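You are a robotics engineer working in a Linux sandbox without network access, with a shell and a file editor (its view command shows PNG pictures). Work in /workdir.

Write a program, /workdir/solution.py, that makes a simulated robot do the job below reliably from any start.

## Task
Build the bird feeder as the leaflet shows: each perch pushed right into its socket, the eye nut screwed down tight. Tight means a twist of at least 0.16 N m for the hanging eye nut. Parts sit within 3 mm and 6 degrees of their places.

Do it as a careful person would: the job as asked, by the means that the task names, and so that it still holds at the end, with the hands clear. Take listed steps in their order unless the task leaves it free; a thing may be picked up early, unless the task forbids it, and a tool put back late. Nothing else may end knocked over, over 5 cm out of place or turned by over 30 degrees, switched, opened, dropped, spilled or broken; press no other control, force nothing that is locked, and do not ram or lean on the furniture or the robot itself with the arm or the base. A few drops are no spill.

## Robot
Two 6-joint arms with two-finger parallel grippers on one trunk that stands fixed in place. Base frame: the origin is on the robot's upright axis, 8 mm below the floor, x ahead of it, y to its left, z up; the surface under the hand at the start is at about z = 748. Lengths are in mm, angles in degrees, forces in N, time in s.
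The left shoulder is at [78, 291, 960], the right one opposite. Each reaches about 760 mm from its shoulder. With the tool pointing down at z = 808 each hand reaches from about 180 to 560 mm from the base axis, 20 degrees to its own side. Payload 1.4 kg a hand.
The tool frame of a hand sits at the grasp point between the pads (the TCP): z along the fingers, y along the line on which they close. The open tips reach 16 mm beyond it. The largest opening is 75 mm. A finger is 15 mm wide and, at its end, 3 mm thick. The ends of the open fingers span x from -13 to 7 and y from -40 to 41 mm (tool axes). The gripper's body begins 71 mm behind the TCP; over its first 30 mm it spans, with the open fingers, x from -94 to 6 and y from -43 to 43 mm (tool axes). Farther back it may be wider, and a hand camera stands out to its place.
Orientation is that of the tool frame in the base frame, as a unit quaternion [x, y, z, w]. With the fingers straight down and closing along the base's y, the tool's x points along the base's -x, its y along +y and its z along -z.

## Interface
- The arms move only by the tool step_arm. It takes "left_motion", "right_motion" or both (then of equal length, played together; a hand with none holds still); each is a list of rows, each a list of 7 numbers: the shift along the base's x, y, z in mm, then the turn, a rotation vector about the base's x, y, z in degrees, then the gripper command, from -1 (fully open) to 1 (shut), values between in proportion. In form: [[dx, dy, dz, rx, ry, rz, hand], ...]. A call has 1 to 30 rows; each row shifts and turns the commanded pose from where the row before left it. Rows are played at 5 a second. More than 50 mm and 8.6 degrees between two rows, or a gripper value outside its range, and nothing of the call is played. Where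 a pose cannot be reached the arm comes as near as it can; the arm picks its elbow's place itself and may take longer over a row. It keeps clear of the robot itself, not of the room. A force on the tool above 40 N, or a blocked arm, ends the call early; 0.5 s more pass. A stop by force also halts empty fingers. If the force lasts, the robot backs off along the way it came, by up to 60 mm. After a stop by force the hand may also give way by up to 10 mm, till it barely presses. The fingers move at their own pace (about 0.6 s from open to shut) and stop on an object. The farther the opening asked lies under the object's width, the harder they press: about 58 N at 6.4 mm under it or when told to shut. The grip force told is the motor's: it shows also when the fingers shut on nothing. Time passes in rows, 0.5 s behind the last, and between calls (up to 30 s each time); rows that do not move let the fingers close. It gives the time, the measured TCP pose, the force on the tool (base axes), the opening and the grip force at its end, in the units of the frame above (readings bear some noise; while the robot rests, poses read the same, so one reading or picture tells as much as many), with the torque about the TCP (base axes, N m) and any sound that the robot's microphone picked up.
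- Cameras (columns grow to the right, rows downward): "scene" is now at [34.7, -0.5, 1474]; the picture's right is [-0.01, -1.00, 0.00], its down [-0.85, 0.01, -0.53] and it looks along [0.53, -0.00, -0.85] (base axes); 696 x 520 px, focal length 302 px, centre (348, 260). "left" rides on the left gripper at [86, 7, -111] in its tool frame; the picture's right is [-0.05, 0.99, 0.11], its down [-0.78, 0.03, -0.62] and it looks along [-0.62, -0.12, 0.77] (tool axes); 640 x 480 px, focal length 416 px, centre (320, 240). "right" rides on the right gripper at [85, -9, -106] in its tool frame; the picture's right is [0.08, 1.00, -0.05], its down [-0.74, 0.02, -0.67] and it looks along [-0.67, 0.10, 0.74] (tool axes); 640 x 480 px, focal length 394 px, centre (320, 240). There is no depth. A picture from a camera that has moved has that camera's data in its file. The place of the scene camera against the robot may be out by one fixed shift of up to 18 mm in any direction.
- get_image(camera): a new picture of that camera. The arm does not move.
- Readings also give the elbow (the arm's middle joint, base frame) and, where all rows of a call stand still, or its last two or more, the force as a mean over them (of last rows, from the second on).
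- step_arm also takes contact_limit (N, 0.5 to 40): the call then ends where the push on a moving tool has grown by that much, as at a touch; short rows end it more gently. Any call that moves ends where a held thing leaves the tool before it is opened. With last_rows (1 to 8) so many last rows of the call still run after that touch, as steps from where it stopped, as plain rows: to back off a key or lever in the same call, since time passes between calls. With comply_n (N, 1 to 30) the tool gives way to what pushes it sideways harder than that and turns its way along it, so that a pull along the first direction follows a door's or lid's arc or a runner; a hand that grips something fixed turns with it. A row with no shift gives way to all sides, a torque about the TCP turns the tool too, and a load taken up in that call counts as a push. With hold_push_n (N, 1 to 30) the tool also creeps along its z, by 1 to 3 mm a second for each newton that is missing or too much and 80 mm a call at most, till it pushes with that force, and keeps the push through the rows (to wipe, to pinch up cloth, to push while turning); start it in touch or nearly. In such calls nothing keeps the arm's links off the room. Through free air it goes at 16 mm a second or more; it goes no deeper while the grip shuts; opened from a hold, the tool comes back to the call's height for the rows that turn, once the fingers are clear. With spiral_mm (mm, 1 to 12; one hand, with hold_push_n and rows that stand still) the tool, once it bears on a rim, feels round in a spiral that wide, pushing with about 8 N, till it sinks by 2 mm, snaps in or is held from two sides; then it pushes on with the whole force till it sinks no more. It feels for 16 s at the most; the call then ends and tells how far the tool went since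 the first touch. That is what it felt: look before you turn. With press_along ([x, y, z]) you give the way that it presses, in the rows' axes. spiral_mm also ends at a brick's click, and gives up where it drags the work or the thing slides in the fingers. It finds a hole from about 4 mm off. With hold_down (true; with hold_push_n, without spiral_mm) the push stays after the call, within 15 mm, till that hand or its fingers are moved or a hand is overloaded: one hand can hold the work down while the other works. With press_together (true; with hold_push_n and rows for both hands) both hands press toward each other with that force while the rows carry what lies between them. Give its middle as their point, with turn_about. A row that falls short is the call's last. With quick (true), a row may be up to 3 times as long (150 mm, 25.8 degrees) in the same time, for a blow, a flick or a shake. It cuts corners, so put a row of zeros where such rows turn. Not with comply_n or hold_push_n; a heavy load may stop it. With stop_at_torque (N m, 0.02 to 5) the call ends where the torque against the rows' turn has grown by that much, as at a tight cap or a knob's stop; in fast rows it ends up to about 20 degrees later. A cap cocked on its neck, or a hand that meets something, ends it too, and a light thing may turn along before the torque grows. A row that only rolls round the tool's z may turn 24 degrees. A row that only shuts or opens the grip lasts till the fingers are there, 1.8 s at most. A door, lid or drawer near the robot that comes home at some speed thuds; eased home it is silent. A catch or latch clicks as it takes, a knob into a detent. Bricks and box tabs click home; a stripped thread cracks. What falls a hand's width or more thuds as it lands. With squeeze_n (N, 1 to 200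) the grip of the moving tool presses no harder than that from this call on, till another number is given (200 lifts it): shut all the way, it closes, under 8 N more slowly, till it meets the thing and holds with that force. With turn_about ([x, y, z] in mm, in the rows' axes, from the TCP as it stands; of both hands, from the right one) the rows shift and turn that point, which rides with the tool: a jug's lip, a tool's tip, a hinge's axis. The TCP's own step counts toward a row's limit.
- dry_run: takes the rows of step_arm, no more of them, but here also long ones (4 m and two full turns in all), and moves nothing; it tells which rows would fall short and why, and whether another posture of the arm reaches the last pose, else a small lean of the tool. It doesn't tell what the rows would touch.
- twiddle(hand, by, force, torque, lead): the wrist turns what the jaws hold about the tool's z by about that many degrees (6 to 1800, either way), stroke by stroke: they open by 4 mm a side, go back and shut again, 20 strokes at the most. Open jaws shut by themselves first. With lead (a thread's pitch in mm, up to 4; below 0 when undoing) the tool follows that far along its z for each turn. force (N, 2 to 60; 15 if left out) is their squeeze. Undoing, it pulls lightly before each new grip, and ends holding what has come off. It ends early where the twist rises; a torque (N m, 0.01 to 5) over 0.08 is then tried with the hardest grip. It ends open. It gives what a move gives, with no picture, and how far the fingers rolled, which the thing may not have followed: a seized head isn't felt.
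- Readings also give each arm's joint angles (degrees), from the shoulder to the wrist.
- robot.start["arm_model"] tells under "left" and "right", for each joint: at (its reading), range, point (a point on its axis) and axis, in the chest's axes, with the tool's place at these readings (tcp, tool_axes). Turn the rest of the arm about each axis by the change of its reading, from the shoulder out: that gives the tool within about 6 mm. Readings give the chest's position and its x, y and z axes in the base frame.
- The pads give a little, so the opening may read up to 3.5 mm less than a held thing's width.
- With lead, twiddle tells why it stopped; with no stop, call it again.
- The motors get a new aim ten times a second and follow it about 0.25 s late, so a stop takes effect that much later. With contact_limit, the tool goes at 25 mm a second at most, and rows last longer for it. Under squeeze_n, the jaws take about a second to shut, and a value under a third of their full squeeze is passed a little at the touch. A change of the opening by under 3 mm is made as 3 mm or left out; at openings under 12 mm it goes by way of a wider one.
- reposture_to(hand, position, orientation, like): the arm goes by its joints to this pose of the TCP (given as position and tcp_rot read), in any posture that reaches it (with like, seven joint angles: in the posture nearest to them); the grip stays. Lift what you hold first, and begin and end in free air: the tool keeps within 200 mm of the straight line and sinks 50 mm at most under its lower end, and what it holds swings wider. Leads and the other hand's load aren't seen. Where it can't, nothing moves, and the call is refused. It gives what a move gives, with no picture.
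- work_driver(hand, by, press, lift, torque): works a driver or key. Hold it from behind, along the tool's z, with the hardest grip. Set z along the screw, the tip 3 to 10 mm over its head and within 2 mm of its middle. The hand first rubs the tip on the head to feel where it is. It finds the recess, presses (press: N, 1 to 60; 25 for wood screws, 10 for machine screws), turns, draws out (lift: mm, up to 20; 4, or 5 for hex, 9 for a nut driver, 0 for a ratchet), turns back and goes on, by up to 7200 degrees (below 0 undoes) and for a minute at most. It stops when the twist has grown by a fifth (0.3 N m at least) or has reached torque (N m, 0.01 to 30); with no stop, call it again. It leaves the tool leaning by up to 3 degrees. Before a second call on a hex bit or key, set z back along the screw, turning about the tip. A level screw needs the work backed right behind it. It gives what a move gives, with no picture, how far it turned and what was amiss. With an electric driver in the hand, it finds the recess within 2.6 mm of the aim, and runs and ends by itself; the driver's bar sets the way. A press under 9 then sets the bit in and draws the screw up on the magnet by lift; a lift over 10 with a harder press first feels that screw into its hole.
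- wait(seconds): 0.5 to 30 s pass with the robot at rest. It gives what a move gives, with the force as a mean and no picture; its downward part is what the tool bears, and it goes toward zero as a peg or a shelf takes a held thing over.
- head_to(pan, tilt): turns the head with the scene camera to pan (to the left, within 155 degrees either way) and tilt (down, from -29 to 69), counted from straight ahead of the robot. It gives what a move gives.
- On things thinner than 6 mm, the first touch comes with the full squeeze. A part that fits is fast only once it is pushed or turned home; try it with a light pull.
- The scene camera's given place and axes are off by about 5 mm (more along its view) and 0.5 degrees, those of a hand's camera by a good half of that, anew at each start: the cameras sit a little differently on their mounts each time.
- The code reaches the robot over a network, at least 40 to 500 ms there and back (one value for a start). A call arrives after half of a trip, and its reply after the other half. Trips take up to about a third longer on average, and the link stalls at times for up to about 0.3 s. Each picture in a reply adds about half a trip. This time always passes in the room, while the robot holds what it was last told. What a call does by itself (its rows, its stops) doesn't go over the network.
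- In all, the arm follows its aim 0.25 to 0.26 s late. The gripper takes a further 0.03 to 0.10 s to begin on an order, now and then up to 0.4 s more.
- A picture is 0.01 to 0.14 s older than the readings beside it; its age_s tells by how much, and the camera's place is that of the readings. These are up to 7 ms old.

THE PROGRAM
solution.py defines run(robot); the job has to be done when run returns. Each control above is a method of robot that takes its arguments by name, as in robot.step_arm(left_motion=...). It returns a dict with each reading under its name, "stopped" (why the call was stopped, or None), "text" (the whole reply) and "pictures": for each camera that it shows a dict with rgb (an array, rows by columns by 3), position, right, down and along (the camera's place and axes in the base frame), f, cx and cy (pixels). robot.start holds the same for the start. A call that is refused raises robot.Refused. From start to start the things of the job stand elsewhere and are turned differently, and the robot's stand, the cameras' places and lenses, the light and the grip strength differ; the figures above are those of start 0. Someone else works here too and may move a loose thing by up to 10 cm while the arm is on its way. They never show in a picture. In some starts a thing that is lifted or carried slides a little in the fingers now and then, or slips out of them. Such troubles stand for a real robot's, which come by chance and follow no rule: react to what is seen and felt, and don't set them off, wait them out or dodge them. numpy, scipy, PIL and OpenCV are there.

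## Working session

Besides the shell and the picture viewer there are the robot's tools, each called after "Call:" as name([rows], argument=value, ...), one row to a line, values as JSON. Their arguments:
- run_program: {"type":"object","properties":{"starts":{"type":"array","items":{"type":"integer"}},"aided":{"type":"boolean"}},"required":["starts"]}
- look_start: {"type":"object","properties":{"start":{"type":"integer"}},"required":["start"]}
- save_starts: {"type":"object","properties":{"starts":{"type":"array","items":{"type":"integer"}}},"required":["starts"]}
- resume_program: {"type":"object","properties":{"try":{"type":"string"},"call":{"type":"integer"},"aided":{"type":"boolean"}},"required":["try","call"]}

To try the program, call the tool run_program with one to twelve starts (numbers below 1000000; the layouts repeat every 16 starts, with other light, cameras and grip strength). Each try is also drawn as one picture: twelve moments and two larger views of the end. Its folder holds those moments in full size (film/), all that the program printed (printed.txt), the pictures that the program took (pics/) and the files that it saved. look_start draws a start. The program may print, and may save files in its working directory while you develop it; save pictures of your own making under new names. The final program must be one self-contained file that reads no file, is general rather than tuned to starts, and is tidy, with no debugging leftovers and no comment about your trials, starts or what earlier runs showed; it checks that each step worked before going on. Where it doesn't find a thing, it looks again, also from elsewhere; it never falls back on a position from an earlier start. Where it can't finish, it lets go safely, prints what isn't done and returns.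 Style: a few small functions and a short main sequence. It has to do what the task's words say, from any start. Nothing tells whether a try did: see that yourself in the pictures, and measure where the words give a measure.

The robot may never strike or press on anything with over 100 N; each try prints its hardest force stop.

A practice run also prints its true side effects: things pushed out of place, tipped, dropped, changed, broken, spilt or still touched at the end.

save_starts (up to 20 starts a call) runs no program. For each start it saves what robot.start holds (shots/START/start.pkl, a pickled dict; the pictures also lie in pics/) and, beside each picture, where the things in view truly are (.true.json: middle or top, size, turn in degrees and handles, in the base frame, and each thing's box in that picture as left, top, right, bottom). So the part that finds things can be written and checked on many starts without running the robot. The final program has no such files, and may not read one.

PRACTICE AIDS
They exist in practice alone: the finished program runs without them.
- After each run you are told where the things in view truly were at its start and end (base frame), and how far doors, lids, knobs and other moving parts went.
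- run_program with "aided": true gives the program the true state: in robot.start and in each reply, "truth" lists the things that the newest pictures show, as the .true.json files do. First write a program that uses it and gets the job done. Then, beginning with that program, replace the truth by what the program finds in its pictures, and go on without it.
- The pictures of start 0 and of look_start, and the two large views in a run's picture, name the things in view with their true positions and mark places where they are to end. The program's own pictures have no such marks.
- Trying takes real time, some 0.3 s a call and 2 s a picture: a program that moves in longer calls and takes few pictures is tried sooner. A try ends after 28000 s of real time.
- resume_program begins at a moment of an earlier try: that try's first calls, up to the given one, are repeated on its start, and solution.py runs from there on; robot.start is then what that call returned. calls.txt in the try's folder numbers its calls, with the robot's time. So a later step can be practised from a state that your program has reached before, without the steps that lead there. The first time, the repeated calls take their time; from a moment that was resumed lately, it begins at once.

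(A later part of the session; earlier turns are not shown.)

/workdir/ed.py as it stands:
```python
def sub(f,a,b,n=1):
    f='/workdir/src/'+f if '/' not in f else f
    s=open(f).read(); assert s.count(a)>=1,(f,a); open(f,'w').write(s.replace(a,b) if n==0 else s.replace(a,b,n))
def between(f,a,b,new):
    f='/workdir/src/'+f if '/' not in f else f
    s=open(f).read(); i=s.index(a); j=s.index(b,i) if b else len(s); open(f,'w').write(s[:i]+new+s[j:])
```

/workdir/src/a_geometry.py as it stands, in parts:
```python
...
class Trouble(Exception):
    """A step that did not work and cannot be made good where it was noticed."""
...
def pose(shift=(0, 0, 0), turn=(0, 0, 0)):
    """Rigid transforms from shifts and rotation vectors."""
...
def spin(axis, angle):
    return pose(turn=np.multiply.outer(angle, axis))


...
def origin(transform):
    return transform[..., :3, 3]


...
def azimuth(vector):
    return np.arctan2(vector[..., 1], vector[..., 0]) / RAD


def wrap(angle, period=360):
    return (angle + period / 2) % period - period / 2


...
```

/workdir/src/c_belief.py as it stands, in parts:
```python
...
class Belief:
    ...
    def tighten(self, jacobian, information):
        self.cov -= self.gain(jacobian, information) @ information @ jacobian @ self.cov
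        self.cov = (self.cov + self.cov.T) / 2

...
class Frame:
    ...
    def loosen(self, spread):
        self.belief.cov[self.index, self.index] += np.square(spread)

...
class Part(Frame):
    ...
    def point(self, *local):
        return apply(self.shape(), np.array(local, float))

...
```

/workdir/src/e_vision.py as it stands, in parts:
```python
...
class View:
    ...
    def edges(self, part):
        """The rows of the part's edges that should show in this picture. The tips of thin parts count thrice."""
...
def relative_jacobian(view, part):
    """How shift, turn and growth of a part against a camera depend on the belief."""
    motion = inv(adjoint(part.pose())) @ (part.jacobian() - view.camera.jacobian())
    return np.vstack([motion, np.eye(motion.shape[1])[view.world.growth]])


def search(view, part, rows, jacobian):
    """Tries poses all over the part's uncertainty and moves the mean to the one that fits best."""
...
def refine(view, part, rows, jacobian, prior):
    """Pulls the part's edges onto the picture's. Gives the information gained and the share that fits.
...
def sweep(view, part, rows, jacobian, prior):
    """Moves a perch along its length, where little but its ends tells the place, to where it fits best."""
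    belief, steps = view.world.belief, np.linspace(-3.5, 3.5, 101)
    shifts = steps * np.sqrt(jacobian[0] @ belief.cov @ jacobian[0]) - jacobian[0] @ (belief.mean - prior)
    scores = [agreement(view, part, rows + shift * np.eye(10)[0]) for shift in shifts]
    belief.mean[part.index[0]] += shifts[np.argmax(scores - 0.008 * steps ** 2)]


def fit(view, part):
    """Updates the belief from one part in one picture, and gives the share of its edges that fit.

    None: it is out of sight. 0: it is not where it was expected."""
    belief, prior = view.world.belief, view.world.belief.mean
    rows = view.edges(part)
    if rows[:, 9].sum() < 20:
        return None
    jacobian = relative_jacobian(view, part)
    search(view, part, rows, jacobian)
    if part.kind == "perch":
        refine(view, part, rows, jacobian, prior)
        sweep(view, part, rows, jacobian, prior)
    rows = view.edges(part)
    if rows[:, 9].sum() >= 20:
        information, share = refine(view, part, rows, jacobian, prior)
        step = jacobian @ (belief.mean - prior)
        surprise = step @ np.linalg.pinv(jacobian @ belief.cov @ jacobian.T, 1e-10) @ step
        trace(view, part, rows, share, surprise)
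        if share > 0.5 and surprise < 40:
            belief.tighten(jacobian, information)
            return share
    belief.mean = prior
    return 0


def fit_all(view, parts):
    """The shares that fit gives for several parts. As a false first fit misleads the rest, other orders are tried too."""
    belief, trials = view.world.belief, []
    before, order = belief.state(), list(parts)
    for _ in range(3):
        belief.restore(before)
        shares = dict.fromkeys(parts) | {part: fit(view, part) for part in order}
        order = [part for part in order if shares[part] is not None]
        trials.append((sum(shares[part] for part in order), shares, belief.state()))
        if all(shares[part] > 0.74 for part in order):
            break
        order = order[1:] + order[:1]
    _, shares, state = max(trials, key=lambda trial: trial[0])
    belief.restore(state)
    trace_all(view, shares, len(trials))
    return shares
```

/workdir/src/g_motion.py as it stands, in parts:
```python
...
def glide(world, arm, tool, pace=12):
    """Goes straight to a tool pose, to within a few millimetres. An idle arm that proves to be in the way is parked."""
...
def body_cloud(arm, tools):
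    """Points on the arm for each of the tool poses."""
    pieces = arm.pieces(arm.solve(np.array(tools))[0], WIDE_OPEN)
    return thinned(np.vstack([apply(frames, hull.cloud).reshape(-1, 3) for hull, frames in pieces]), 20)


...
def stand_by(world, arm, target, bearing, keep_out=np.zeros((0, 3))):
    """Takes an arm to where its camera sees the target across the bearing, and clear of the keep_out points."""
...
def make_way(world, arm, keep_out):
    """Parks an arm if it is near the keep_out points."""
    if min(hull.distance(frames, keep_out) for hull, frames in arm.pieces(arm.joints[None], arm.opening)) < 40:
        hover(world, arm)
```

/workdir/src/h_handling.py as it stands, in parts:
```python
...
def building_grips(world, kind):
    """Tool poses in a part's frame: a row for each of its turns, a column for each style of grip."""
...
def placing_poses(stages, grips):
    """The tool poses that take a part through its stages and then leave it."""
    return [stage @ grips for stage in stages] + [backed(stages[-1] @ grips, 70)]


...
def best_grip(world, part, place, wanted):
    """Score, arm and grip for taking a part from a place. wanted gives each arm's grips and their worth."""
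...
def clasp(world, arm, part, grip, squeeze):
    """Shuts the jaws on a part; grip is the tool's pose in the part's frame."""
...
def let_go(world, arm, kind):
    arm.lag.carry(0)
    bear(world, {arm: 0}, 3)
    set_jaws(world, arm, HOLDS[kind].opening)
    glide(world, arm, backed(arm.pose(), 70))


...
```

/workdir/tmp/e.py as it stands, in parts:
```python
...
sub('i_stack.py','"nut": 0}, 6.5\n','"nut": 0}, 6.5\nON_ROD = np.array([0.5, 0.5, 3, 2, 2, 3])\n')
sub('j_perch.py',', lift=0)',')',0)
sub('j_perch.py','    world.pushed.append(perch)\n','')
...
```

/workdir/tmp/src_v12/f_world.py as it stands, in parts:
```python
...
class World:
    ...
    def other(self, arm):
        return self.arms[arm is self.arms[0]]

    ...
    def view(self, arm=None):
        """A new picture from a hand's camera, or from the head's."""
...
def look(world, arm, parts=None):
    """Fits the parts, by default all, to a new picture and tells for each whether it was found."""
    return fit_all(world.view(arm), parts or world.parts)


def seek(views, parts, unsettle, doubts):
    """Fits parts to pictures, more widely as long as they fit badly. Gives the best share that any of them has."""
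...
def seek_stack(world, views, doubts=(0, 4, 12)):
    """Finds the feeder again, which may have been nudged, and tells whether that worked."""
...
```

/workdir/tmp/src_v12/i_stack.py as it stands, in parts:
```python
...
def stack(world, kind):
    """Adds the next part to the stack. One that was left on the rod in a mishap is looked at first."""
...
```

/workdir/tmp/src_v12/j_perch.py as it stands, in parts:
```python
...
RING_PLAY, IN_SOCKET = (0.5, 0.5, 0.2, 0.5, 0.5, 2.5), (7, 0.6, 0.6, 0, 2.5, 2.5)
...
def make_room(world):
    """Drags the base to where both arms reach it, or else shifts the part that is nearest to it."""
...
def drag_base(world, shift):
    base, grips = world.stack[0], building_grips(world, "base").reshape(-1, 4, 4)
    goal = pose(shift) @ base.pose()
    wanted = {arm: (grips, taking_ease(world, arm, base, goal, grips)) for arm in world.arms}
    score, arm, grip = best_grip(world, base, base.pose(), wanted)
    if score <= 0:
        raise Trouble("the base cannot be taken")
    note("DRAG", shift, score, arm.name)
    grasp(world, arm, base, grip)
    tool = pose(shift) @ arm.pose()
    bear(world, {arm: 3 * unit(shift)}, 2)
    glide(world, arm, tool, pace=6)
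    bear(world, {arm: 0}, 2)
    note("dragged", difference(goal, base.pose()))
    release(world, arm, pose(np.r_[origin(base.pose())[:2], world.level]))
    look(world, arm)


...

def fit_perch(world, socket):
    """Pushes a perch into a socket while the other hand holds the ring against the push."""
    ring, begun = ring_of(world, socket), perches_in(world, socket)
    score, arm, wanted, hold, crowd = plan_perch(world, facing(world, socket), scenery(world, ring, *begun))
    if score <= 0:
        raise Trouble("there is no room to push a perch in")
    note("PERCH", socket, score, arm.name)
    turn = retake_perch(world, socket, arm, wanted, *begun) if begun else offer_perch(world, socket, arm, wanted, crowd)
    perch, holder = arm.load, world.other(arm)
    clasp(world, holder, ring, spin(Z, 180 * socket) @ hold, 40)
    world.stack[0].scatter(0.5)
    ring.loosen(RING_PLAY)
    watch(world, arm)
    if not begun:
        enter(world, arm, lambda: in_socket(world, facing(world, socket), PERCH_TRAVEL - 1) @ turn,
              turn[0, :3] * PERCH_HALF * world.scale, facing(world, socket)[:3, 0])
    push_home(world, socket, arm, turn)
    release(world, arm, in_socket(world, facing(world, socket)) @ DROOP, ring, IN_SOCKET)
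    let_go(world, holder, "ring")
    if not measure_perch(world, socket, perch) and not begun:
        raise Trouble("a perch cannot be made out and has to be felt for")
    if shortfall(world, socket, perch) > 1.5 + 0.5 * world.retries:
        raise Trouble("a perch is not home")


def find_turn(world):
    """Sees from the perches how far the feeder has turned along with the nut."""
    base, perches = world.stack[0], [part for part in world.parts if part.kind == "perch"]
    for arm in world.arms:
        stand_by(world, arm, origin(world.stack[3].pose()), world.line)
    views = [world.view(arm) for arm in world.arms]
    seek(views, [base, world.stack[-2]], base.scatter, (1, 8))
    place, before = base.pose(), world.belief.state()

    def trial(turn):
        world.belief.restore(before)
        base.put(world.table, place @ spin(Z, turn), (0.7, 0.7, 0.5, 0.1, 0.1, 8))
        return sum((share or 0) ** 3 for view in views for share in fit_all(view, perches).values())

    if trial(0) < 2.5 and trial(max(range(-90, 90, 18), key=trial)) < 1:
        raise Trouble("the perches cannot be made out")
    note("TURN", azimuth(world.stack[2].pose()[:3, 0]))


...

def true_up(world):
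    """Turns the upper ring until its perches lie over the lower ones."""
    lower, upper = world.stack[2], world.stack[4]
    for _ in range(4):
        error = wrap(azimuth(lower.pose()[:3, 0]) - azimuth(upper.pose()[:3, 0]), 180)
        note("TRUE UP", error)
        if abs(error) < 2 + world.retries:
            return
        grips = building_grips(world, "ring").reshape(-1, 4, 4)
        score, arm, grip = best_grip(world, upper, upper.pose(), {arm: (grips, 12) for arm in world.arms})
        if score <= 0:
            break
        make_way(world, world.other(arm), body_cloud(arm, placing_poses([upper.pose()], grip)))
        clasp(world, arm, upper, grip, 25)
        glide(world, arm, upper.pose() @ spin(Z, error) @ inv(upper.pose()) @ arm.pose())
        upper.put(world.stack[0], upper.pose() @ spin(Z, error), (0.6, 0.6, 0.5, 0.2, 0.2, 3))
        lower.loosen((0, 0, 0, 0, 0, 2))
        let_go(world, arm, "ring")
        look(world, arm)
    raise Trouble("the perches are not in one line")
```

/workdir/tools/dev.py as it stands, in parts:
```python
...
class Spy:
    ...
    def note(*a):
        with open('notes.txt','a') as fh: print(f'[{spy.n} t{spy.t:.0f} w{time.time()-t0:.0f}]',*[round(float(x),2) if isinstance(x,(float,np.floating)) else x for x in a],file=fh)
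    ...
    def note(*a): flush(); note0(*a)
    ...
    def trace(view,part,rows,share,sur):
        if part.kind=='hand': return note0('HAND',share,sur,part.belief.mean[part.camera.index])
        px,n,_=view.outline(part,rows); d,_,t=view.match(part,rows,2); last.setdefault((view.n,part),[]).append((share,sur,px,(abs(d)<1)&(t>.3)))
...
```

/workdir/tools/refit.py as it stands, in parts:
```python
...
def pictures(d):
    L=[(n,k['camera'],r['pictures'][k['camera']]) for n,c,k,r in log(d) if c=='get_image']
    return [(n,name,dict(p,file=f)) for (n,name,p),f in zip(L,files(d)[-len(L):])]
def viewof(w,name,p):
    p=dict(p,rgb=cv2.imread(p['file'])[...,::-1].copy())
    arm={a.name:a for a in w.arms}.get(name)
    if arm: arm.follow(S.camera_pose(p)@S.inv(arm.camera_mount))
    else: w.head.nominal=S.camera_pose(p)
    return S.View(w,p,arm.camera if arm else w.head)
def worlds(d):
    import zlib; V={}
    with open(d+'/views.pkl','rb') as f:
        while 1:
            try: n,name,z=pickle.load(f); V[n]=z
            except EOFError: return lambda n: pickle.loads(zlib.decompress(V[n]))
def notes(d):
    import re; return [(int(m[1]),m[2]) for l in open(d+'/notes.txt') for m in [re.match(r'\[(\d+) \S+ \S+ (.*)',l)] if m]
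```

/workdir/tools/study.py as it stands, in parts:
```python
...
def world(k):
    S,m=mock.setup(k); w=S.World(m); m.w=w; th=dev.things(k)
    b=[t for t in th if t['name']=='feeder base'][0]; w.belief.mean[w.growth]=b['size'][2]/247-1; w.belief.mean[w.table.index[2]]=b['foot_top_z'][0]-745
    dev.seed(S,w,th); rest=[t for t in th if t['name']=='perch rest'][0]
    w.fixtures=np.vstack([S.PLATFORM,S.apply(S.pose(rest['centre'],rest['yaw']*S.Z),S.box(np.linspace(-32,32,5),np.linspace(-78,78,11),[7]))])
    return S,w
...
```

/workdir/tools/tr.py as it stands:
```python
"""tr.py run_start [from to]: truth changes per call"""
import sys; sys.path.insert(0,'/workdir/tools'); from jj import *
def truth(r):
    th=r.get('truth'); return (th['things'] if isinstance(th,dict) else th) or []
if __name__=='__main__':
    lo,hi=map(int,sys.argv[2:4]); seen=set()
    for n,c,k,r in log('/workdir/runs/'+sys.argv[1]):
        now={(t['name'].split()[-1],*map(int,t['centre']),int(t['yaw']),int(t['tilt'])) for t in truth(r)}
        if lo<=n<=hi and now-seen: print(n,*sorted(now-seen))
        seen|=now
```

```bash
cd /workdir && cat > tmp/p1.py <<'EOF'
from ed import *
between('e_vision.py','def fit(view, part):','def fit_all(','''def swing(view, ring):
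    """The change of the belief that turns a ring to where its sockets are, if they are plainly not where expected."""
    belief, mean = ring.belief, ring.belief.mean
    degree, turns = np.eye(len(mean))[ring.index[5]], np.arange(-89.5, 90)

    def support(angles):
        belief.mean = mean + angles.mean() * degree
        rows = view.edges(ring)
        scores = view.support(ring, rows[abs(rows[:, 0]) > 30], np.outer(angles - angles.mean(), np.eye(6)[5]))
        belief.mean = mean
        return scores

    here = support(np.arange(-1, 2)).max()
    scores = np.ravel([support(angles) for angles in turns.reshape(-1, 10)]) if 0 < here < 0.66 else 0 * turns
    if scores.max() < max(0.62, here + 0.1):
        return 0 * degree
    note("SWING", turns[scores.argmax()], here, scores.max())
    ring.loosen((0, 0, 0, 0, 0, 3))
    return turns[scores.argmax()] * degree


def fit(view, part):
    """Updates the belief from one part in one picture, and gives the share of its edges that fit.

    None: it is out of sight. 0: it is not where it was expected."""
    belief, rows = view.world.belief, view.edges(part)
    before = prior = belief.mean
    if rows[:, 9].sum() < 20:
        return None
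    jacobian = relative_jacobian(view, part)
    search(view, part, rows, jacobian)
    if part.kind == "perch":
        refine(view, part, rows, jacobian, prior)
        sweep(view, part, rows, jacobian, prior)
    if part.kind == "ring":
        refine(view, part, rows, jacobian, prior)
        belief.mean, prior = np.array([belief.mean, prior]) + swing(view, part)
        jacobian = relative_jacobian(view, part)
    rows = view.edges(part)
    if rows[:, 9].sum() >= 20:
        information, share = refine(view, part, rows, jacobian, prior)
        step = jacobian @ (belief.mean - prior)
        surprise = step @ np.linalg.pinv(jacobian @ belief.cov @ jacobian.T, 1e-10) @ step
        trace(view, part, rows, share, surprise)
        if share > 0.5 and surprise < 40:
            belief.tighten(jacobian, information)
            return share
    belief.mean = before
    return 0


''')
EOF
cat ed.py; OMP_NUM_THREADS=1 PYTHONPATH=$PYTHONPATH:/workdir python tmp/p1.py; sed -n 185,262p src/e_vision.py; cat tmp/e15.py; cat tools/n.sh tools/mall.sh; cat tools/jj.py
```

```text
def sub(f,a,b,n=1):
    f='/workdir/src/'+f if '/' not in f else f
    s=open(f).read(); assert s.count(a)>=1,(f,a); open(f,'w').write(s.replace(a,b) if n==0 else s.replace(a,b,n))
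def between(f,a,b,new):
    f='/workdir/src/'+f if '/' not in f else f
    s=open(f).read(); i=s.index(a); j=s.index(b,i) if b else len(s); open(f,'w').write(s[:i]+new+s[j:])
    """Moves a perch along its length, where little but its ends tells the place, to where it fits best."""
    belief, steps = view.world.belief, np.linspace(-3.5, 3.5, 101)
    shifts = steps * np.sqrt(jacobian[0] @ belief.cov @ jacobian[0]) - jacobian[0] @ (belief.mean - prior)
    scores = [agreement(view, part, rows + shift * np.eye(10)[0]) for shift in shifts]
    belief.mean[part.index[0]] += shifts[np.argmax(scores - 0.008 * steps ** 2)]


def swing(view, ring):
    """The change of the belief that turns a ring to where its sockets are, if they are plainly not where expected."""
    belief, mean = ring.belief, ring.belief.mean
    degree, turns = np.eye(len(mean))[ring.index[5]], np.arange(-89.5, 90)

    def support(angles):
        belief.mean = mean + angles.mean() * degree
        rows = view.edges(ring)
        scores = view.support(ring, rows[abs(rows[:, 0]) > 30], np.outer(angles - angles.mean(), np.eye(6)[5]))
        belief.mean = mean
        return scores

    here = support(np.arange(-1, 2)).max()
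    scores = np.ravel([support(angles) for angles in turns.reshape(-1, 10)]) if 0 < here < 0.66 else 0 * turns
    if scores.max() < max(0.62, here + 0.1):
        return 0 * degree
    note("SWING", turns[scores.argmax()], here, scores.max())
    ring.loosen((0, 0, 0, 0, 0, 3))
    return turns[scores.argmax()] * degree


def fit(view, part):
    """Updates the belief from one part in one picture, and gives the share of its edges that fit.

    None: it is out of sight. 0: it is not where it was expected."""
    belief, rows = view.world.belief, view.edges(part)
    before = prior = belief.mean
    if rows[:, 9].sum() < 20:
        return None
    jacobian = relative_jacobian(view, part)
    search(view, part, rows, jacobian)
    if part.kind == "perch":
        refine(view, part, rows, jacobian, prior)
        sweep(view, part, rows, jacobian, prior)
    if part.kind == "ring":
        refine(view, part, rows, jacobian, prior)
        belief.mean, prior = np.array([belief.mean, prior]) + swing(view, part)
        jacobian = relative_jacobian(view, part)
    rows = view.edges(part)
    if rows[:, 9].sum() >= 20:
        information, share = refine(view, part, rows, jacobian, prior)
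        step = jacobian @ (belief.mean - prior)
        surprise = step @ np.linalg.pinv(jacobian @ belief.cov @ jacobian.T, 1e-10) @ step
        trace(view, part, rows, share, surprise)
        if share > 0.5 and surprise < 40:
            belief.tighten(jacobian, information)
            return share
    belief.mean = before
    return 0


def fit_all(view, parts):
    """The shares that fit gives for several parts. As a false first fit misleads the rest, other orders are tried too."""
    belief, trials = view.world.belief, []
    before, order = belief.state(), list(parts)
    for _ in range(3):
        belief.restore(before)
        shares = dict.fromkeys(parts) | {part: fit(view, part) for part in order}
        order = [part for part in order if shares[part] is not None]
        trials.append((sum(shares[part] for part in order), shares, belief.state()))
        if all(shares[part] > 0.74 for part in order):
            break
        order = order[1:] + order[:1]
    _, shares, state = max(trials, key=lambda trial: trial[0])
    belief.restore(state)
    trace_all(view, shares, len(trials))
    return shares


import sys; sys.path.insert(0,'/workdir/tools'); from refit import *
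from tr import truth
import time,re
for s in sys.argv[1:]:
    d='/workdir/runs/'+s; R=[]
    T={n:[t for t in truth(r) if 'ring' in t['name']] for n,c,k,r in log(d)}; W=worlds(d)
    seen={int(m[1]) for n,t in notes(d) for m in [re.search(r'look(\d+) .*ring:',t)] if m}
    for i,(n,name,p) in enumerate([x for x in pictures(d) if x[0] in seen]):
        if i%3==2: continue
        w=W(n); v=viewof(w,name,p); rings=[q for q in w.parts if q.kind=='ring']
        if w.stack: S.seek_stack(w,[v],(0,4))
        for ring in rings:
            ts=[t for t in T[n] if np.linalg.norm(ring.point(0,0,29)-t['centre'])<30]
            sh=S.fit(v,ring)
            if not ts or not sh: continue
            err=S.wrap(ts[0]['yaw']-S.azimuth(ring.pose()[:3,0]),180); m0=w.belief.mean.copy(); nom=ring.nominal.copy(); C=[];K=[];PC=[];PK=[]; t=time.time()
            kids=[q for q in w.parts if q.parent is ring and q.kind=='perch']; loc=ring.local()
            steps=np.outer(np.arange(-4.5,5),np.eye(6)[5])
            for turn in range(-90,90,10):
                ring.nominal=loc@S.spin(S.Z,turn+5)@S.inv(loc)@nom
                rows=v.edges(ring); rows=rows[abs(rows[:,0])>30]; C.append(v.support(ring,rows,steps)); K+= [len(rows)]*10
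            R.append(dict(run=s,n=n,name=name,sh=sh,err=err,C=np.concatenate(C),K=np.array(K),kids=len(kids),where='stack' if ring in w.stack else 'table' if ring.parent is w.table else 'hand',dist=np.linalg.norm(ring.point(0,0,29)-v.camera.pose()[:3,3]),t=time.time()-t))
    pickle.dump(R,open(f'/workdir/tmp/yaw_{s}.pkl','wb'))
#!/bin/bash
# n.sh run start from to [width] [exclude]: notes between two call numbers
awk -v a=$3 -v b=$4 '/^\[[0-9]+ t/{n=substr($1,2)+0; if(n>=a&&n<=b){$2="";$3="";print}}' /workdir/runs/$1_start$2/notes.txt | tr -s ' ' | grep -vE "${6:-zzzz}" | cut -c2-${5:-140}
#!/bin/bash
# runs the mock on the given starts and prints one line each
export OMP_NUM_THREADS=1 OPENBLAS_NUM_THREADS=1
cd /workdir; echo "$@" | tr ' ' '\n' | xargs -P2 -I{} sh -c 'python tools/mock.py {} > tmp/mock_{}.txt 2>&1'
for k in "$@"; do f=tmp/mock/$k/notes.txt
echo "$k: $(grep LINE $f | tail -1 | cut -d' ' -f5- | tr -s ' ') R:$(grep RELAY $f | cut -d' ' -f5 | tr '\n' ' ')$(grep -c DRAG $f) $(grep -E 'STEP|DONE' $f | tail -1) $(tail -1 tmp/mock_$k.txt | cut -c1-80)"; rm tmp/mock_$k.txt; done
"""jj.py run start arm from to : per step_arm call: rows, command - joints before, joint change, command - joints after"""
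import sys,pickle; sys.path.insert(0,'/workdir/tools'); import dev,numpy as np
S=dev.load()
def log(d):
    out=[]
    with open(d+'/log.pkl','rb') as f:
        while 1:
            try: out.append(pickle.load(f))
            except EOFError: return out
def series(run,start,name):
    import zlib; n0,_,z=pickle.load(open(f'/workdir/runs/{run}_start{start}/views.pkl','rb')); a=pickle.loads(zlib.decompress(z)).arms[name=='right']; aim=a.aim; q=a.joints; out=[]
    for n,c,k,r in log(f'/workdir/runs/{run}_start{start}'):
        if name+'_position' not in r or n<=n0: continue
        rows=k.get(name+'_motion'); q1=S.joint_angles(a.mount,a.reading(r))[0]
        if rows:
            cs=[S.joint_angles(a.mount,aim)[0]]
            for row in rows: aim=S.nudged(aim,np.r_[np.round(row[:3],1),np.round(row[3:6],2)]); cs.append(S.joint_angles(a.mount,aim)[0])
            out.append((n,np.array(cs),q,q1,r))
            if r['stopped'] or 'out of reach' in r['text']: aim=a.reading(r)
        if c=='reposture_to' and k['hand']==name: aim=S.pose(k['position'],S.Rotation.from_quat(k['orientation']).as_rotvec()/S.RAD)
        q=q1
    return out
if __name__=='__main__':
    run,start,name,lo,hi=sys.argv[1:6]; f=lambda v:' '.join(f'{x:5.2f}' for x in v)
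    for n,cs,q,q1,r in series(run,start,name):
        if int(lo)<=n<=int(hi): print(n,len(cs)-1,f(cs[-1]-q),'|',f(q1-q),'|',f(cs[-1]-q1))
```

```bash
cd /workdir && cat > tmp/e18.py <<'EOF'
import sys; sys.path.insert(0,'/workdir/tools'); from refit import *
from tr import truth
import time,re
for s in sys.argv[1:]:
    d='/workdir/runs/'+s; R=[]
    T={n:[t for t in truth(r) if 'ring' in t['name']] for n,c,k,r in log(d)}; W=worlds(d)
    seen={int(m[1]) for n,t in notes(d) for m in [re.search(r'look(\d+) .*ring:',t)] if m}
    cnt=0; t0=time.time(); big=0
    for i,(n,name,p) in enumerate([x for x in pictures(d) if x[0] in seen]):
        if i%2: continue
        w=W(n); v=viewof(w,name,p); rings=[q for q in w.parts if q.kind=='ring']
        def errs():
            out=[]
            for ring in rings:
                ts=[t for t in T[n] if np.linalg.norm(ring.point(0,0,29)-t['centre'])<30]
                out.append(S.wrap(ts[0]['yaw']-S.azimuth(ring.pose()[:3,0]),180) if ts else np.nan)
            return np.array(out)
        e0=errs(); ev=[]; S.note=lambda *a: ev.append(a) if a[0]=='SWING' else None
        S.swing.__globals__['note']=S.note
        if w.stack: S.seek_stack(w,[v],(0,4))
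        sh=S.fit_all(v,rings); e1=errs(); cnt+=1
        big+=sum(abs(e)>6 and bool(sh[r]) for e,r in zip(e1,rings))
        if ev: print(s,n,name,e0,e1,[np.round(a[1:],2).tolist() for a in ev][:3],[sh[r] and round(sh[r],2) for r in rings])
    print(s,cnt,'views, left big',big,round(time.time()-t0))
EOF
export OMP_NUM_THREADS=1 PYTHONPATH=$PYTHONPATH:/workdir; ls runs | grep -E '^047' | tr '\n' ' '; (timeout 550 python tmp/e18.py 047_start148 047_start152 047_start150 > tmp/o1.txt 2>&1 &) ; timeout 550 python tmp/e18.py 047_start146 047_start149 047_start151 > tmp/o2.txt 2>&1; sleep 20; cat tmp/o1.txt tmp/o2.txt | cut -c1-170
```

```text
047_start144 047_start145 047_start146 047_start147 047_start148 047_start149 047_start150 047_start151 047_start152 047_start153 047_start154 047_start159 047_start148 6 scene [  0.16 -19.14] [  0.84 -57.36] [[40.5, 0.53, 0.7]] [np.float64(0.86), np.float64(0.77)]
047_start148 21 right [  1.17 -17.01] [1.01 1.27] [[-18.5, 0.46, 0.7]] [np.float64(0.9), np.float64(0.83)]
047_start148 127 right [  1.41 -16.95] [1.41 1.46] [[-18.5, 0.54, 0.72]] [np.float64(0.86), np.float64(0.91)]
047_start148 131 right [  1.61 -16.97] [1.61 1.22] [[-17.5, 0.5, 0.76]] [np.float64(0.88), np.float64(0.89)]
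047_start148 210 right [  0.69 -17.01] [1.   1.15] [[-17.5, 0.46, 0.74]] [np.float64(0.86), np.float64(0.94)]
047_start148 224 right [  0.69 -17.03] [ 0.71 -3.66] [[-9.5, 0.58, 0.73]] [np.float64(0.88), np.float64(0.83)]
047_start148 233 right [  0.67 -17.01] [ 0.69 -3.54] [[-9.5, 0.59, 0.72]] [np.float64(0.87), np.float64(0.81)]
047_start148 237 right [  0.65 -17.  ] [ 0.68 -3.55] [[-9.5, 0.59, 0.72]] [np.float64(0.88), np.float64(0.81)]
047_start148 241 right [  0.62 -17.  ] [ 0.67 -3.51] [[-9.5, 0.59, 0.72]] [np.float64(0.89), np.float64(0.82)]
047_start148 254 right [ -0.36 -17.  ] [-0.26 -3.48] [[-9.5, 0.59, 0.72]] [np.float64(0.77), np.float64(0.81)]
047_start148 258 left [ -0.29 -13.88] [-0.28  1.6 ] [[-15.5, 0.37, 0.71]] [None, np.float64(0.94)]
047_start148 272 right [ -0.32 -13.82] [-0.31 -1.28] [[-12.5, 0.57, 0.8], [-12.5, 0.57, 0.8], [-12.5, 0.57, 0.8]] [np.float64(0.59), np.float64(0.92)]
047_start148 275 right [ -0.31 -13.8 ] [-0.3   0.16] [[-13.5, 0.5, 0.8], [-13.5, 0.5, 0.8], [-13.5, 0.5, 0.8]] [np.float64(0.59), np.float64(0.93)]
047_start148 281 right [ -1.29 -13.16] [-1.26  1.39] [[-14.5, 0.53, 0.78], [-14.5, 0.53, 0.78], [-14.5, 0.53, 0.78]] [np.float64(0.61), np.float64(0.91)]
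047_start148 288 right [ -0.26 -13.  ] [-0.28  0.99] [[-9.5, 0.65, 0.78]] [np.float64(0.59), np.float64(0.9)]
047_start148 301 right [ -0.24 -12.09] [-0.24  1.83] [[-12.5, 0.57, 0.79], [-11.5, 0.57, 0.79], [-12.5, 0.57, 0.79]] [np.float64(0.55), np.float64(0.92)]
047_start148 304 right [ -0.21 -10.91] [-0.2   1.66] [[-12.5, 0.57, 0.79], [-12.5, 0.57, 0.79], [-12.5, 0.57, 0.79]] [np.float64(0.54), np.float64(0.93)]
047_start148 308 right [ -0.15 -11.02] [-0.16  1.47] [[-12.5, 0.31, 0.68], [-11.5, 0.31, 0.67]] [None, np.float64(0.92)]
047_start148 312 right [ -0.14 -12.21] [-0.14  0.55] [[-15.5, 0.26, 0.68], [-14.5, 0.26, 0.7], [-11.5, 0.3, 0.68]] [None, np.float64(0.9)]
047_start148 315 right [ -0.09 -13.25] [-0.08  0.63] [[-13.5, 0.3, 0.69], [-14.5, 0.3, 0.68], [-13.5, 0.3, 0.69]] [None, np.float64(0.9)]
047_start148 320 right [ -0.06 -13.17] [-0.05  0.09] [[-12.5, 0.27, 0.68], [-13.5, 0.27, 0.69], [-13.5, 0.27, 0.69]] [None, np.float64(0.82)]
047_start148 336 right [ -0.05 -12.66] [-0.04  1.51] [[-14.5, 0.5, 0.79], [-14.5, 0.51, 0.8], [-14.5, 0.51, 0.8]] [0, np.float64(0.92)]
047_start148 343 scene [  0.04 -12.48] [0.05 3.52] [[-16.5, 0.42, 0.69], [-16.5, 0.42, 0.69], [-16.5, 0.42, 0.69]] [0, np.float64(0.84)]
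047_start148 349 left [  0.08 -12.3 ] [0.16 1.72] [[-13.5, 0.35, 0.66], [-13.5, 0.34, 0.66], [-13.5, 0.34, 0.66]] [np.float64(0.7), np.float64(0.92)]
047_start148 363 scene [  0.11 -12.36] [0.1  3.47] [[-16.5, 0.4, 0.68], [-16.5, 0.4, 0.68], [-16.5, 0.4, 0.68]] [0, np.float64(0.84)]
047_start148 369 left [  0.12 -12.28] [0.13 1.45] [[-13.5, 0.38, 0.69], [-14.5, 0.38, 0.68], [-13.5, 0.39, 0.69]] [np.float64(0.57), np.float64(0.87)]
047_start148 378 right [  0.16 -12.29] [0.18 1.36] [[-14.5, 0.47, 0.74], [-14.5, 0.47, 0.74], [-14.5, 0.48, 0.75]] [np.float64(0.55), np.float64(0.88)]
047_start148 391 scene [  0.21 -12.47] [0.2  1.98] [[-14.5, 0.42, 0.7], [-15.5, 0.42, 0.7], [-15.5, 0.42, 0.7]] [0, np.float64(0.82)]
047_start148 395 scene [  0.21 -12.46] [0.21 1.7 ] [[-14.5, 0.43, 0.73], [-14.5, 0.43, 0.73], [-14.5, 0.43, 0.73]] [0, np.float64(0.84)]
047_start148 421 right [  0.26 -12.45] [0.25 1.82] [[-14.5, 0.36, 0.69]] [None, np.float64(0.92)]
047_start148 453 left [-0.68 -9.7 ] [-0.68  0.92] [[-10.5, 0.43, 0.74], [-11.5, 0.44, 0.75], [-10.5, 0.43, 0.75]] [np.float64(0.73), np.float64(0.92)]
047_start148 461 scene [-0.68 -8.14] [-0.68  1.35] [[-10.5, 0.59, 0.7], [-10.5, 0.6, 0.7], [-10.5, 0.6, 0.7]] [0, np.float64(0.8)]
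047_start148 465 scene [-0.68 -7.72] [-0.68  1.14] [[-10.5, 0.6, 0.72], [-10.5, 0.61, 0.72], [-10.5, 0.61, 0.72]] [0, np.float64(0.83)]
047_start148 480 right [-0.65 -7.4 ] [-0.63  0.77] [[-8.5, 0.66, 0.77], [-8.5, 0.66, 0.77], [-7.5, 0.66, 0.77]] [np.float64(0.67), np.float64(0.86)]
047_start148 493 scene [-0.64 -7.23] [-0.64  3.19] [[-11.5, 0.56, 0.67], [-11.5, 0.56, 0.67], [-11.5, 0.56, 0.67]] [np.float64(0.5), np.float64(0.81)]
047_start148 508 right [-0.63 -7.04] [-0.62  0.76] [[-8.5, 0.49, 0.74], [-8.5, 0.48, 0.74], [-8.5, 0.48, 0.75]] [np.float64(0.58), np.float64(0.89)]
047_start148 521 scene [-0.6  -6.94] [-0.61 -6.91] [[-12.5, 0.55, 0.68], [-12.5, 0.55, 0.68]] [np.float64(0.5), np.float64(0.75)]
047_start148 525 scene [-0.62 -6.91] [-0.61  1.12] [[-8.5, 0.61, 0.71], [-8.5, 0.61, 0.71], [-8.5, 0.61, 0.71]] [0, np.float64(0.84)]
047_start148 541 scene [-0.67 -6.85] [-0.67 -6.82] [[-11.5, 0.55, 0.7]] [0, np.float64(0.8)]
047_start148 545 scene [-0.7  -6.83] [-0.69 -6.77] [[-14.5, 0.48, 0.7]] [0, np.float64(0.76)]
047_start148 579 left [-0.67 -6.65] [-0.65  0.63] [[-7.5, 0.43, 0.68], [-7.5, 0.42, 0.66], [-7.5, 0.44, 0.69]] [np.float64(0.61), np.float64(0.86)]
047_start148 590 scene [-0.69 -6.59] [-0.69  2.97] [[-10.5, 0.58, 0.68], [-10.5, 0.58, 0.68], [-10.5, 0.58, 0.68]] [0, np.float64(0.83)]
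047_start148 596 left [-0.69 -6.57] [-0.66  0.67] [[-7.5, 0.43, 0.68], [-7.5, 0.43, 0.67], [-7.5, 0.43, 0.69]] [np.float64(0.65), np.float64(0.87)]
047_start148 605 right [-0.68 -6.54] [-0.68  0.63] [[-7.5, 0.54, 0.75], [-7.5, 0.52, 0.75], [-7.5, 0.52, 0.75]] [np.float64(0.55), np.float64(0.86)]
047_start148 618 scene [-0.67 -6.52] [-0.68 -6.5 ] [[-11.5, 0.54, 0.69]] [0, np.float64(0.76)]
047_start148 622 scene [-0.68 -6.49] [-0.68 -6.48] [[-11.5, 0.46, 0.71], [-60.5, 0.56, 0.67], [-12.5, 0.45, 0.72]] [0, np.float64(0.76)]
047_start148 650 scene [-0.56 -6.31] [-0.56 -6.29] [[-14.5, 0.45, 0.65], [-14.5, 0.48, 0.67]] [0, np.float64(0.75)]
047_start148 656 left [-0.58 -6.3 ] [-0.57  0.87] [[-7.5, 0.44, 0.67], [-7.5, 0.44, 0.67], [-7.5, 0.45, 0.67]] [np.float64(0.57), np.float64(0.85)]
047_start148 78 views, left big 25 80
047_start152 309 left [-0.74  6.67] [-0.73  0.03] [[6.5, 0.47, 0.62]] [None, np.float64(0.84)]
047_start152 338 right [-0.1  4.8] [-0.18 -1.16] [[6.5, 0.5, 0.67], [6.5, 0.51, 0.66], [6.5, 0.5, 0.67]] [np.float64(0.7), np.float64(0.6)]
047_start152 346 right [-1.07  4.8 ] [-0.98 -0.92] [[6.5, 0.5, 0.68], [6.5, 0.52, 0.67], [6.5, 0.5, 0.68]] [np.float64(0.9), np.float64(0.65)]
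047_start152 350 right [-0.13  4.8 ] [-0.08 -1.02] [[6.5, 0.5, 0.68], [6.5, 0.51, 0.67], [6.5, 0.51, 0.68]] [np.float64(0.94), np.float64(0.63)]
047_start152 354 right [-1.   4.8] [-0.79 -0.88] [[6.5, 0.52, 0.68], [5.5, 0.53, 0.68], [6.5, 0.52, 0.68]] [np.float64(0.92), np.float64(0.67)]
047_start152 357 right [0.03 4.8 ] [-0.17 -0.95] [[6.5, 0.51, 0.68], [5.5, 0.53, 0.69], [5.5, 0.51, 0.68]] [np.float64(0.92), np.float64(0.63)]
047_start152 362 right [-0.94  4.81] [-0.8  -0.85] [[5.5, 0.51, 0.68], [5.5, 0.53, 0.69], [5.5, 0.51, 0.68]] [np.float64(0.93), np.float64(0.65)]
047_start152 366 right [-0.01  4.81] [-0.15 -0.79] [[5.5, 0.53, 0.69], [5.5, 0.54, 0.68], [5.5, 0.53, 0.69]] [np.float64(0.91), np.float64(0.66)]
047_start152 371 right [-0.87  4.8 ] [-0.7  -0.72] [[5.5, 0.51, 0.69], [5.5, 0.54, 0.68], [5.5, 0.52, 0.69]] [np.float64(0.93), np.float64(0.68)]
047_start152 376 right [0.09 4.8 ] [-0.02 -0.97] [[5.5, 0.52, 0.69], [5.5, 0.54, 0.69], [6.5, 0.51, 0.69]] [np.float64(0.87), np.float64(0.67)]
047_start152 383 right [-1.    4.81] [-0.51 -0.92] [[6.5, 0.52, 0.68], [6.5, 0.51, 0.68], [6.5, 0.51, 0.68]] [np.float64(0.92), np.float64(0.66)]
047_start152 394 right [-3.29  4.83] [-3.14 -0.98] [[5.5, 0.5, 0.71], [5.5, 0.52, 0.72], [5.5, 0.49, 0.7]] [np.float64(0.94), np.float64(0.68)]
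047_start152 397 right [-2.94  4.78] [-1.94 -0.98] [[5.5, 0.51, 0.69], [5.5, 0.52, 0.69], [5.5, 0.51, 0.69]] [np.float64(0.85), np.float64(0.71)]
047_start152 400 left [-2.33  4.75] [-1.89  4.78] [[-14.5, 0.44, 0.68]] [np.float64(0.83), 0]047_start146 210 right [-25.85   0.74] [0.18 0.74] [[-25.5, 0.36, 0.66]] [np.
047_start146 219 scene [-24.43   0.73] [1.09 0.82] [[-25.5, 0.33, 0.77], [-25.5, 0.33, 0.77], [-25.5, 0.33, 0.77]] [np.float64(0.65), np.float64(0.85)]
047_start146 223 scene [-24.29   0.7 ] [-0.21  0.81] [[-23.5, 0.34, 0.8], [-23.5, 0.34, 0.8], [-23.5, 0.34, 0.8]] [np.float64(0.65), np.float64(0.85)]
047_start146 241 scene [-23.94   0.62] [1.37 0.73] [[-25.5, 0.32, 0.79], [-25.5, 0.32, 0.79], [-25.5, 0.32, 0.79]] [np.float64(0.6), np.float64(0.87)]
047_start146 245 scene [-23.77   0.66] [-0.25  0.75] [[-23.5, 0.31, 0.79], [-23.5, 0.31, 0.79], [-23.5, 0.31, 0.79]] [np.float64(0.61), np.float64(0.8)]
047_start146 249 left [-23.54   0.69] [-0.21  0.69] [[-23.5, 0.41, 0.78]] [np.float64(0.78), None]
047_start146 265 left [-23.44   0.79] [0.86 0.78] [[-24.5, 0.43, 0.69]] [np.float64(0.8), None]
047_start146 270 left [-23.39   0.79] [-0.01  0.78] [[-23.5, 0.34, 0.64]] [np.float64(0.81), None]
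047_start146 276 left [-23.34   0.83] [0.38 0.84] [[-19.5, 0.36, 0.69]] [np.float64(0.85), None]
047_start146 283 left [-17.2    0.83] [-0.18  0.79] [[-16.5, 0.42, 0.65]] [np.float64(0.76), None]
047_start146 317 right [-25.04   0.82] [1.19 0.84] [[-25.5, 0.38, 0.73]] [np.float64(0.81), np.float64(0.66)]
047_start146 326 scene [-20.91   0.81] [1.18 0.93] [[-22.5, 0.51, 0.8], [-23.5, 0.52, 0.8], [-22.5, 0.51, 0.8]] [np.float64(0.6), np.float64(0.83)]
047_start146 330 scene [-22.95   0.83] [4.44 0.93] [[-27.5, 0.44, 0.8], [-27.5, 0.44, 0.8], [-27.5, 0.44, 0.8]] [np.float64(0.63), np.float64(0.83)]
047_start146 350 left [-23.77   0.89] [0.94 0.88] [[-25.5, 0.32, 0.68]] [np.float64(0.89), None]
047_start146 355 left [-23.79   0.89] [0.95 0.88] [[-23.5, 0.45, 0.65], [-26.5, 0.44, 0.65]] [np.float64(0.91), None]
047_start146 371 left [-19.05   0.89] [0.17 0.91] [[-20.5, 0.42, 0.66], [-20.5, 0.42, 0.67]] [np.float64(0.81), None]
047_start146 379 scene [-22.47   0.79] [0.19 0.78] [[-23.5, 0.56, 0.77], [-23.5, 0.56, 0.77], [-23.5, 0.56, 0.77]] [np.float64(0.64), np.float64(0.84)]
047_start146 383 left [-22.68   0.82] [0.86 0.85] [[-23.5, 0.39, 0.74], [-23.5, 0.4, 0.75]] [np.float64(0.81), None]
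047_start146 387 left [-22.45   0.85] [0.29 0.99] [[-19.5, 0.41, 0.68]] [np.float64(0.82), np.float64(0.88)]
047_start146 409 scene [-22.22   0.8 ] [0.82 0.84] [[-23.5, 0.54, 0.76], [-23.5, 0.54, 0.76], [-23.5, 0.54, 0.76]] [np.float64(0.66), np.float64(0.82)]
047_start146 413 left [-22.27   0.81] [0.88 0.82] [[-22.5, 0.38, 0.72], [-22.5, 0.38, 0.72]] [np.float64(0.77), None]
047_start146 417 left [-22.28   0.83] [0.14 0.95] [[-19.5, 0.39, 0.68]] [np.float64(0.77), np.float64(0.88)]
047_start146 436 right [-22.27   0.81] [-0.09  0.86] [[-23.5, 0.5, 0.71]] [np.float64(0.84), np.float64(0.69)]
047_start146 450 right [-21.2    0.86] [0.6  0.83] [[-21.5, 0.37, 0.63], [-21.5, 0.37, 0.64]] [np.float64(0.9), None]
047_start146 459 right [-22.3    0.86] [0.28 0.83] [[-22.5, 0.38, 0.62], [-22.5, 0.38, 0.62], [-22.5, 0.37, 0.63]] [np.float64(0.87), None]
047_start146 470 right [-23.11   0.86] [-23.18   0.79] [[-22.5, 0.34, 0.63], [-22.5, 0.34, 0.62]] [np.float64(0.68), None]
047_start146 492 right [-19.48   0.86] [0.76 0.86] [[-25.5, 0.5, 0.68], [-26.5, 0.51, 0.72]] [np.float64(0.85), 0]
047_start146 500 scene [-24.91   0.89] [11.43  0.9 ] [[-35.5, 0.57, 0.73], [-36.5, 0.57, 0.73], [-35.5, 0.57, 0.73]] [np.float64(0.51), np.float64(0.8)]
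047_start146 504 left [-24.84   0.91] [-0.7   0.88] [[-22.5, 0.59, 0.73]] [np.float64(0.8), None]
047_start146 508 left [-22.84   0.89] [-0.16  0.99] [[-19.5, 0.56, 0.68]] [np.float64(0.8), np.float64(0.87)]
047_start146 530 scene [-23.11   0.86] [0.66 0.86] [[-24.5, 0.64, 0.8], [-24.5, 0.64, 0.8], [-24.5, 0.64, 0.8]] [np.float64(0.57), np.float64(0.84)]
047_start146 534 left [-23.13   0.87] [0.14 0.87] [[-23.5, 0.56, 0.78]] [np.float64(0.85), None]
047_start146 560 scene [-23.22   0.85] [-1.38  0.84] [[-24.5, 0.66, 0.79], [-24.5, 0.66, 0.79], [-24.5, 0.66, 0.79]] [np.float64(0.56), np.float64(0.86)]
047_start146 582 scene [-26.34   0.78] [-2.83  0.78] [[-25.5, 0.51, 0.79], [-25.5, 0.51, 0.79], [-25.5, 0.51, 0.79]] [np.float64(0.62), np.float64(0.81)]
047_start146 588 left [-26.34   0.79] [1.87 0.79] [[-28.5, 0.36, 0.66], [-27.5, 0.36, 0.62], [-28.5, 0.36, 0.66]] [np.float64(0.74), None]
047_start146 595 left [-26.25   0.73] [0.78 0.86] [[-28.5, 0.35, 0.65], [-26.5, 0.33, 0.65]] [np.float64(0.78), np.float64(0.84)]
047_start146 607 right [-26.23   0.75] [0.45 0.75] [[-26.5, 0.52, 0.72], [-26.5, 0.49, 0.72]] [np.float64(0.82), None]
047_start146 612 right [-26.41   0.73] [-1.24  0.74] [[-25.5, 0.4, 0.62], [-22.5, 0.41, 0.62], [-24.5, 0.43, 0.62]] [np.float64(0.62), None]
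047_start146 661 left [-22.7    0.73] [0.28 0.73] [[-27.5, 0.53, 0.66]] [np.float64(0.82), None]
047_start146 669 scene [-23.64   0.73] [-1.87  0.76] [[-22.5, 0.59, 0.78], [-23.5, 0.58, 0.77], [-22.5, 0.59, 0.78]] [np.float64(0.63), np.float64(0.84)]
047_start146 673 scene [-23.46   0.73] [-1.72  0.76] [[-19.5, 0.56, 0.72], [-19.5, 0.56, 0.72], [-19.5, 0.56, 0.72]] [np.float64(0.59), np.float64(0.84)]
047_start146 681 left [-23.82   0.72] [0.15 0.75] [[-23.5, 0.54, 0.73]] [np.float64(0.77), np.float64(0.84)]
047_start146 699 scene [-23.94   0.7 ] [-1.78  0.74] [[-22.5, 0.58, 0.78], [-22.5, 0.58, 0.78], [-22.5, 0.58, 0.78]] [np.float64(0.56), np.float64(0.85)]
047_start146 703 scene [-24.42   0.7 ] [-2.14  0.74] [[-19.5, 0.56, 0.67], [-19.5, 0.56, 0.68], [-19.5, 0.56, 0.67]] [np.float64(0.59), np.float64(0.81)]
047_start146 711 left [-24.44   0.71] [0.97 0.74] [[-23.5, 0.49, 0.73]] [np.float64(0.8), np.float64(0.87)]
047_start146 720 scene [-24.46   0.71] [-1.7   0.74] [[-23.5, 0.57, 0.77], [-23.5, 0.57, 0.77], [-23.5, 0.57, 0.77]] [np.float64(0.6), np.float64(0.83)]
047_start146 724 scene [-24.7    0.71] [-2.78  0.74] [[-19.5, 0.58, 0.69], [-19.5, 0.58, 0.69], [-19.5, 0.58, 0.69]] [np.float64(0.58), np.float64(0.82)]
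047_start146 732 left [-24.77   0.71] [-0.3   0.73] [[-23.5, 0.48, 0.7]] [np.float64(0.77), np.float64(0.86)]
047_start146 750 scene [-24.78   0.7 ] [-1.74  0.73] [[-24.5, 0.63, 0.77], [-24.5, 0.63, 0.77], [-24.5, 0.63, 0.77]] [np.float64(0.58), np.float64(0.84)]
047_start146 754 scene [-24.82   0.7 ] [-3.52  0.74] [[-19.5, 0.58, 0.69], [-19.5, 0.58, 0.69], [-19.5, 0.58, 0.69]] [np.float64(0.53), np.float64(0.83)]
047_start146 95 views, left big 22 78
047_start149 57 views, left big 0 41
047_start151 316 left [0.29 0.59] [0.29 0.57] [[-5.5, 0.48, 0.71]] [0, np.float64(0.87)]
047_start151 724 scene [-6.76 -8.49] [1.63 1.19] [[-9.5, 0.59, 0.69], [-13.5, 0.6, 0.73], [-8.5, 0.58, 0.69]] [0, np.float64(0.89)]
047_start151 68 views, left big 1 34
```

```bash
cd /workdir && cat > tmp/p2.py <<'EOF'
from ed import *
sub('e_vision.py','''    if part.kind == "ring":
        refine(''','''    if part.kind == "ring" and view.camera is not view.world.head:
        refine(''')
sub('j_perch.py','''def fit_perch(world, socket):''','''def turn_ring(world, ring, turn):
    """Turns a ring on the rod by so many degrees, or by as much of that as is safe in one go."""
    grips, turn = building_grips(world, "ring").reshape(-1, 4, 4), spin(Z, np.clip(turn, -15, 15))
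    score, arm, grip = best_grip(world, ring, ring.pose(), {arm: (grips, 12) for arm in world.arms})
    if score <= 0:
        raise Trouble("a ring cannot be turned")
    make_way(world, world.other(arm), body_cloud(arm, placing_poses([ring.pose()], grip)))
    clasp(world, arm, ring, grip, 25)
    glide(world, arm, ring.pose() @ turn @ inv(ring.pose()) @ arm.pose())
    ring.put(world.stack[0], ring.pose() @ turn, RING_PLAY)
    let_go(world, arm, "ring")
    look(world, arm)


def fit_perch(world, socket):''')
sub('j_perch.py','''    if score <= 0:
        raise Trouble("there is no room to push a perch in")''','''    if score <= 0:
        askew = wrap(world.line - azimuth(ring.pose()[:3, 0]), 180)
        if abs(askew) > 4:
            turn_ring(world, ring, askew)
        else:
            make_room(world)
        raise Trouble("there is no room to push a perch in")''')
between('j_perch.py','def find_turn(world):','    seek(views, [base, world.stack[-2]]','''def look_across(world, bearing):
    """Pictures of the feeder from both hands, taken across a bearing."""
    for arm in world.arms:
        stand_by(world, arm, origin(world.stack[3].pose()), bearing)
    return [world.view(arm) for arm in world.arms]


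def find_turn(world):
    """Sees from the perches how far the feeder has turned along with the nut."""
    base, perches = world.stack[0], [part for part in world.parts if part.kind == "perch"]
    views = look_across(world, world.line)
''')
between('j_perch.py','def true_up(world):',None,'''def true_up(world):
    """Turns the upper ring until its perches are seen to lie over the lower ones."""
    lower, upper = world.stack[2], world.stack[4]
    for attempt in range(5):
        views = look_across(world, world.line + 60)
        for ring in (lower, upper):
            ring.loosen((0, 0, 0, 0, 0, 3))
        seek_stack(world, views)
        for view in views:
            fit_all(view, [part for part in world.parts if part.kind == "perch"])
        error = wrap(azimuth(lower.pose()[:3, 0]) - azimuth(upper.pose()[:3, 0]), 180)
        note("TRUE UP", error)
        if abs(error) < 2 + 0.3 * attempt + world.retries:
            return
        turn_ring(world, upper, error)
    raise Trouble("the perches are not in one line")

''')
EOF
export OMP_NUM_THREADS=1 PYTHONPATH=$PYTHONPATH:/workdir; python tmp/p2.py; tail -3 tmp/o1.txt | cut -c1-150; grep -h "TRUE UP" runs/047*/notes.txt runs/045*/notes.txt | awk '{print $NF}' | tr '\n' ' '; grep -h LINE runs/047*/notes.txt | awk '{print $5}' | tr '\n' ' '; tools/n.sh 047 148 336 660 130 "look|settle|seek|watch|line up|slip|stand by|pressed|entered|thrust|trial" | head -60
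```

```text
047_start152 621 right [-1.33  5.1 ] [-1.23 -0.71] [[5.5, 0.55, 0.7], [4.5, 0.59, 0.7], [5.5, 0.53, 0.7]] [np.float64(0.79), np.float64(0.72)]
047_start152 82 views, left big 7 62
047_start150 82 views, left big 0 53
0.11 -0.51 1.56 -0.34 0.9 -0.54 -6.19 -0.91 -0.98 0.29 -0.12 -4.47 -0.71 -1.36 -1.04 -0.61 -1.44 2.73 0.48 -0.76 -0.81 0.49 0.78 0.72 -0.95 80 100 80 110 140 110 100 70 80 90 90 70 0 90 336 PERCHED -0.0 -40.42 0
336 TROUBLE a perch cannot be made out and has to be felt for
347 PERCH 2 12.65 left
353 grip perch 0.0 [-0.45 -0.38 0.63 -0.05 -0. 0.1 ]
356 TROUBLE the jaws missed the perch
401 found perch 1.78 [857.12 353.57 747.97]
403 PERCH 2 12.66 left
403 FETCH perch 7.65 left -91.39 24.0
410 grip perch 6.6 [ 0.22 -0.24 0.01 -0.22 0.03 0.12]
425 grip ring 55.3 [-0.25 0.8 0.77 0.07 -0.06 0.12]
442 slid [ 0.65 -5.4 3.93]
444 pushed [ 2.16 -5.3 1.73] 12.0
445 relaxed [ 0.37 -6.08 1.77]
453 PERCHED -3.9 -44.84 0.26
455 PERCHED -0.0 -44.86 0
455 TROUBLE a perch cannot be made out and has to be felt for
461 LOST perch 0.1 0.9 [858.85 368.43 748.75]
521 found perch 1.72 [ 196.1 -393.01 747.33]
527 PERCH 2 12.71 left
533 grip perch 0.0 [-0.57 -0.16 0.3 -0.15 0.24 -0.07]
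536 TROUBLE the jaws missed the perch
541 LOST perch 0.03 0.83 [ 195.45 -410.64 746.91]
581 found perch 1.68 [874.12 592.81 747.55]
581 found perch 1.68 [912.03 371.46 747.74]
583 PERCH 2 12.72 left
583 TROUBLE there is no way to shift the perch
588 LOST perch 0.07 0.72 [889.51 582.9 747.56]
590 LOST perch 0.12 0.81 [907.78 373.16 750.91]
628 found perch 1.7 [913.67 377.91 747.07]
637 LOST perch 0.13 0.62 [915.16 364.17 747.24]
648 found perch 1.48 [744.96 276.34 747. ]
650 found perch 1.53 [249.3 282.45 747.07]
652 LOST perch 0.13 0.87 [250.03 291.11 747.12]
658 found perch 1.83 [911.41 353.38 746.89]
660 PERCH 2 12.72 left
660 TROUBLE there is no way to shift the perch
```

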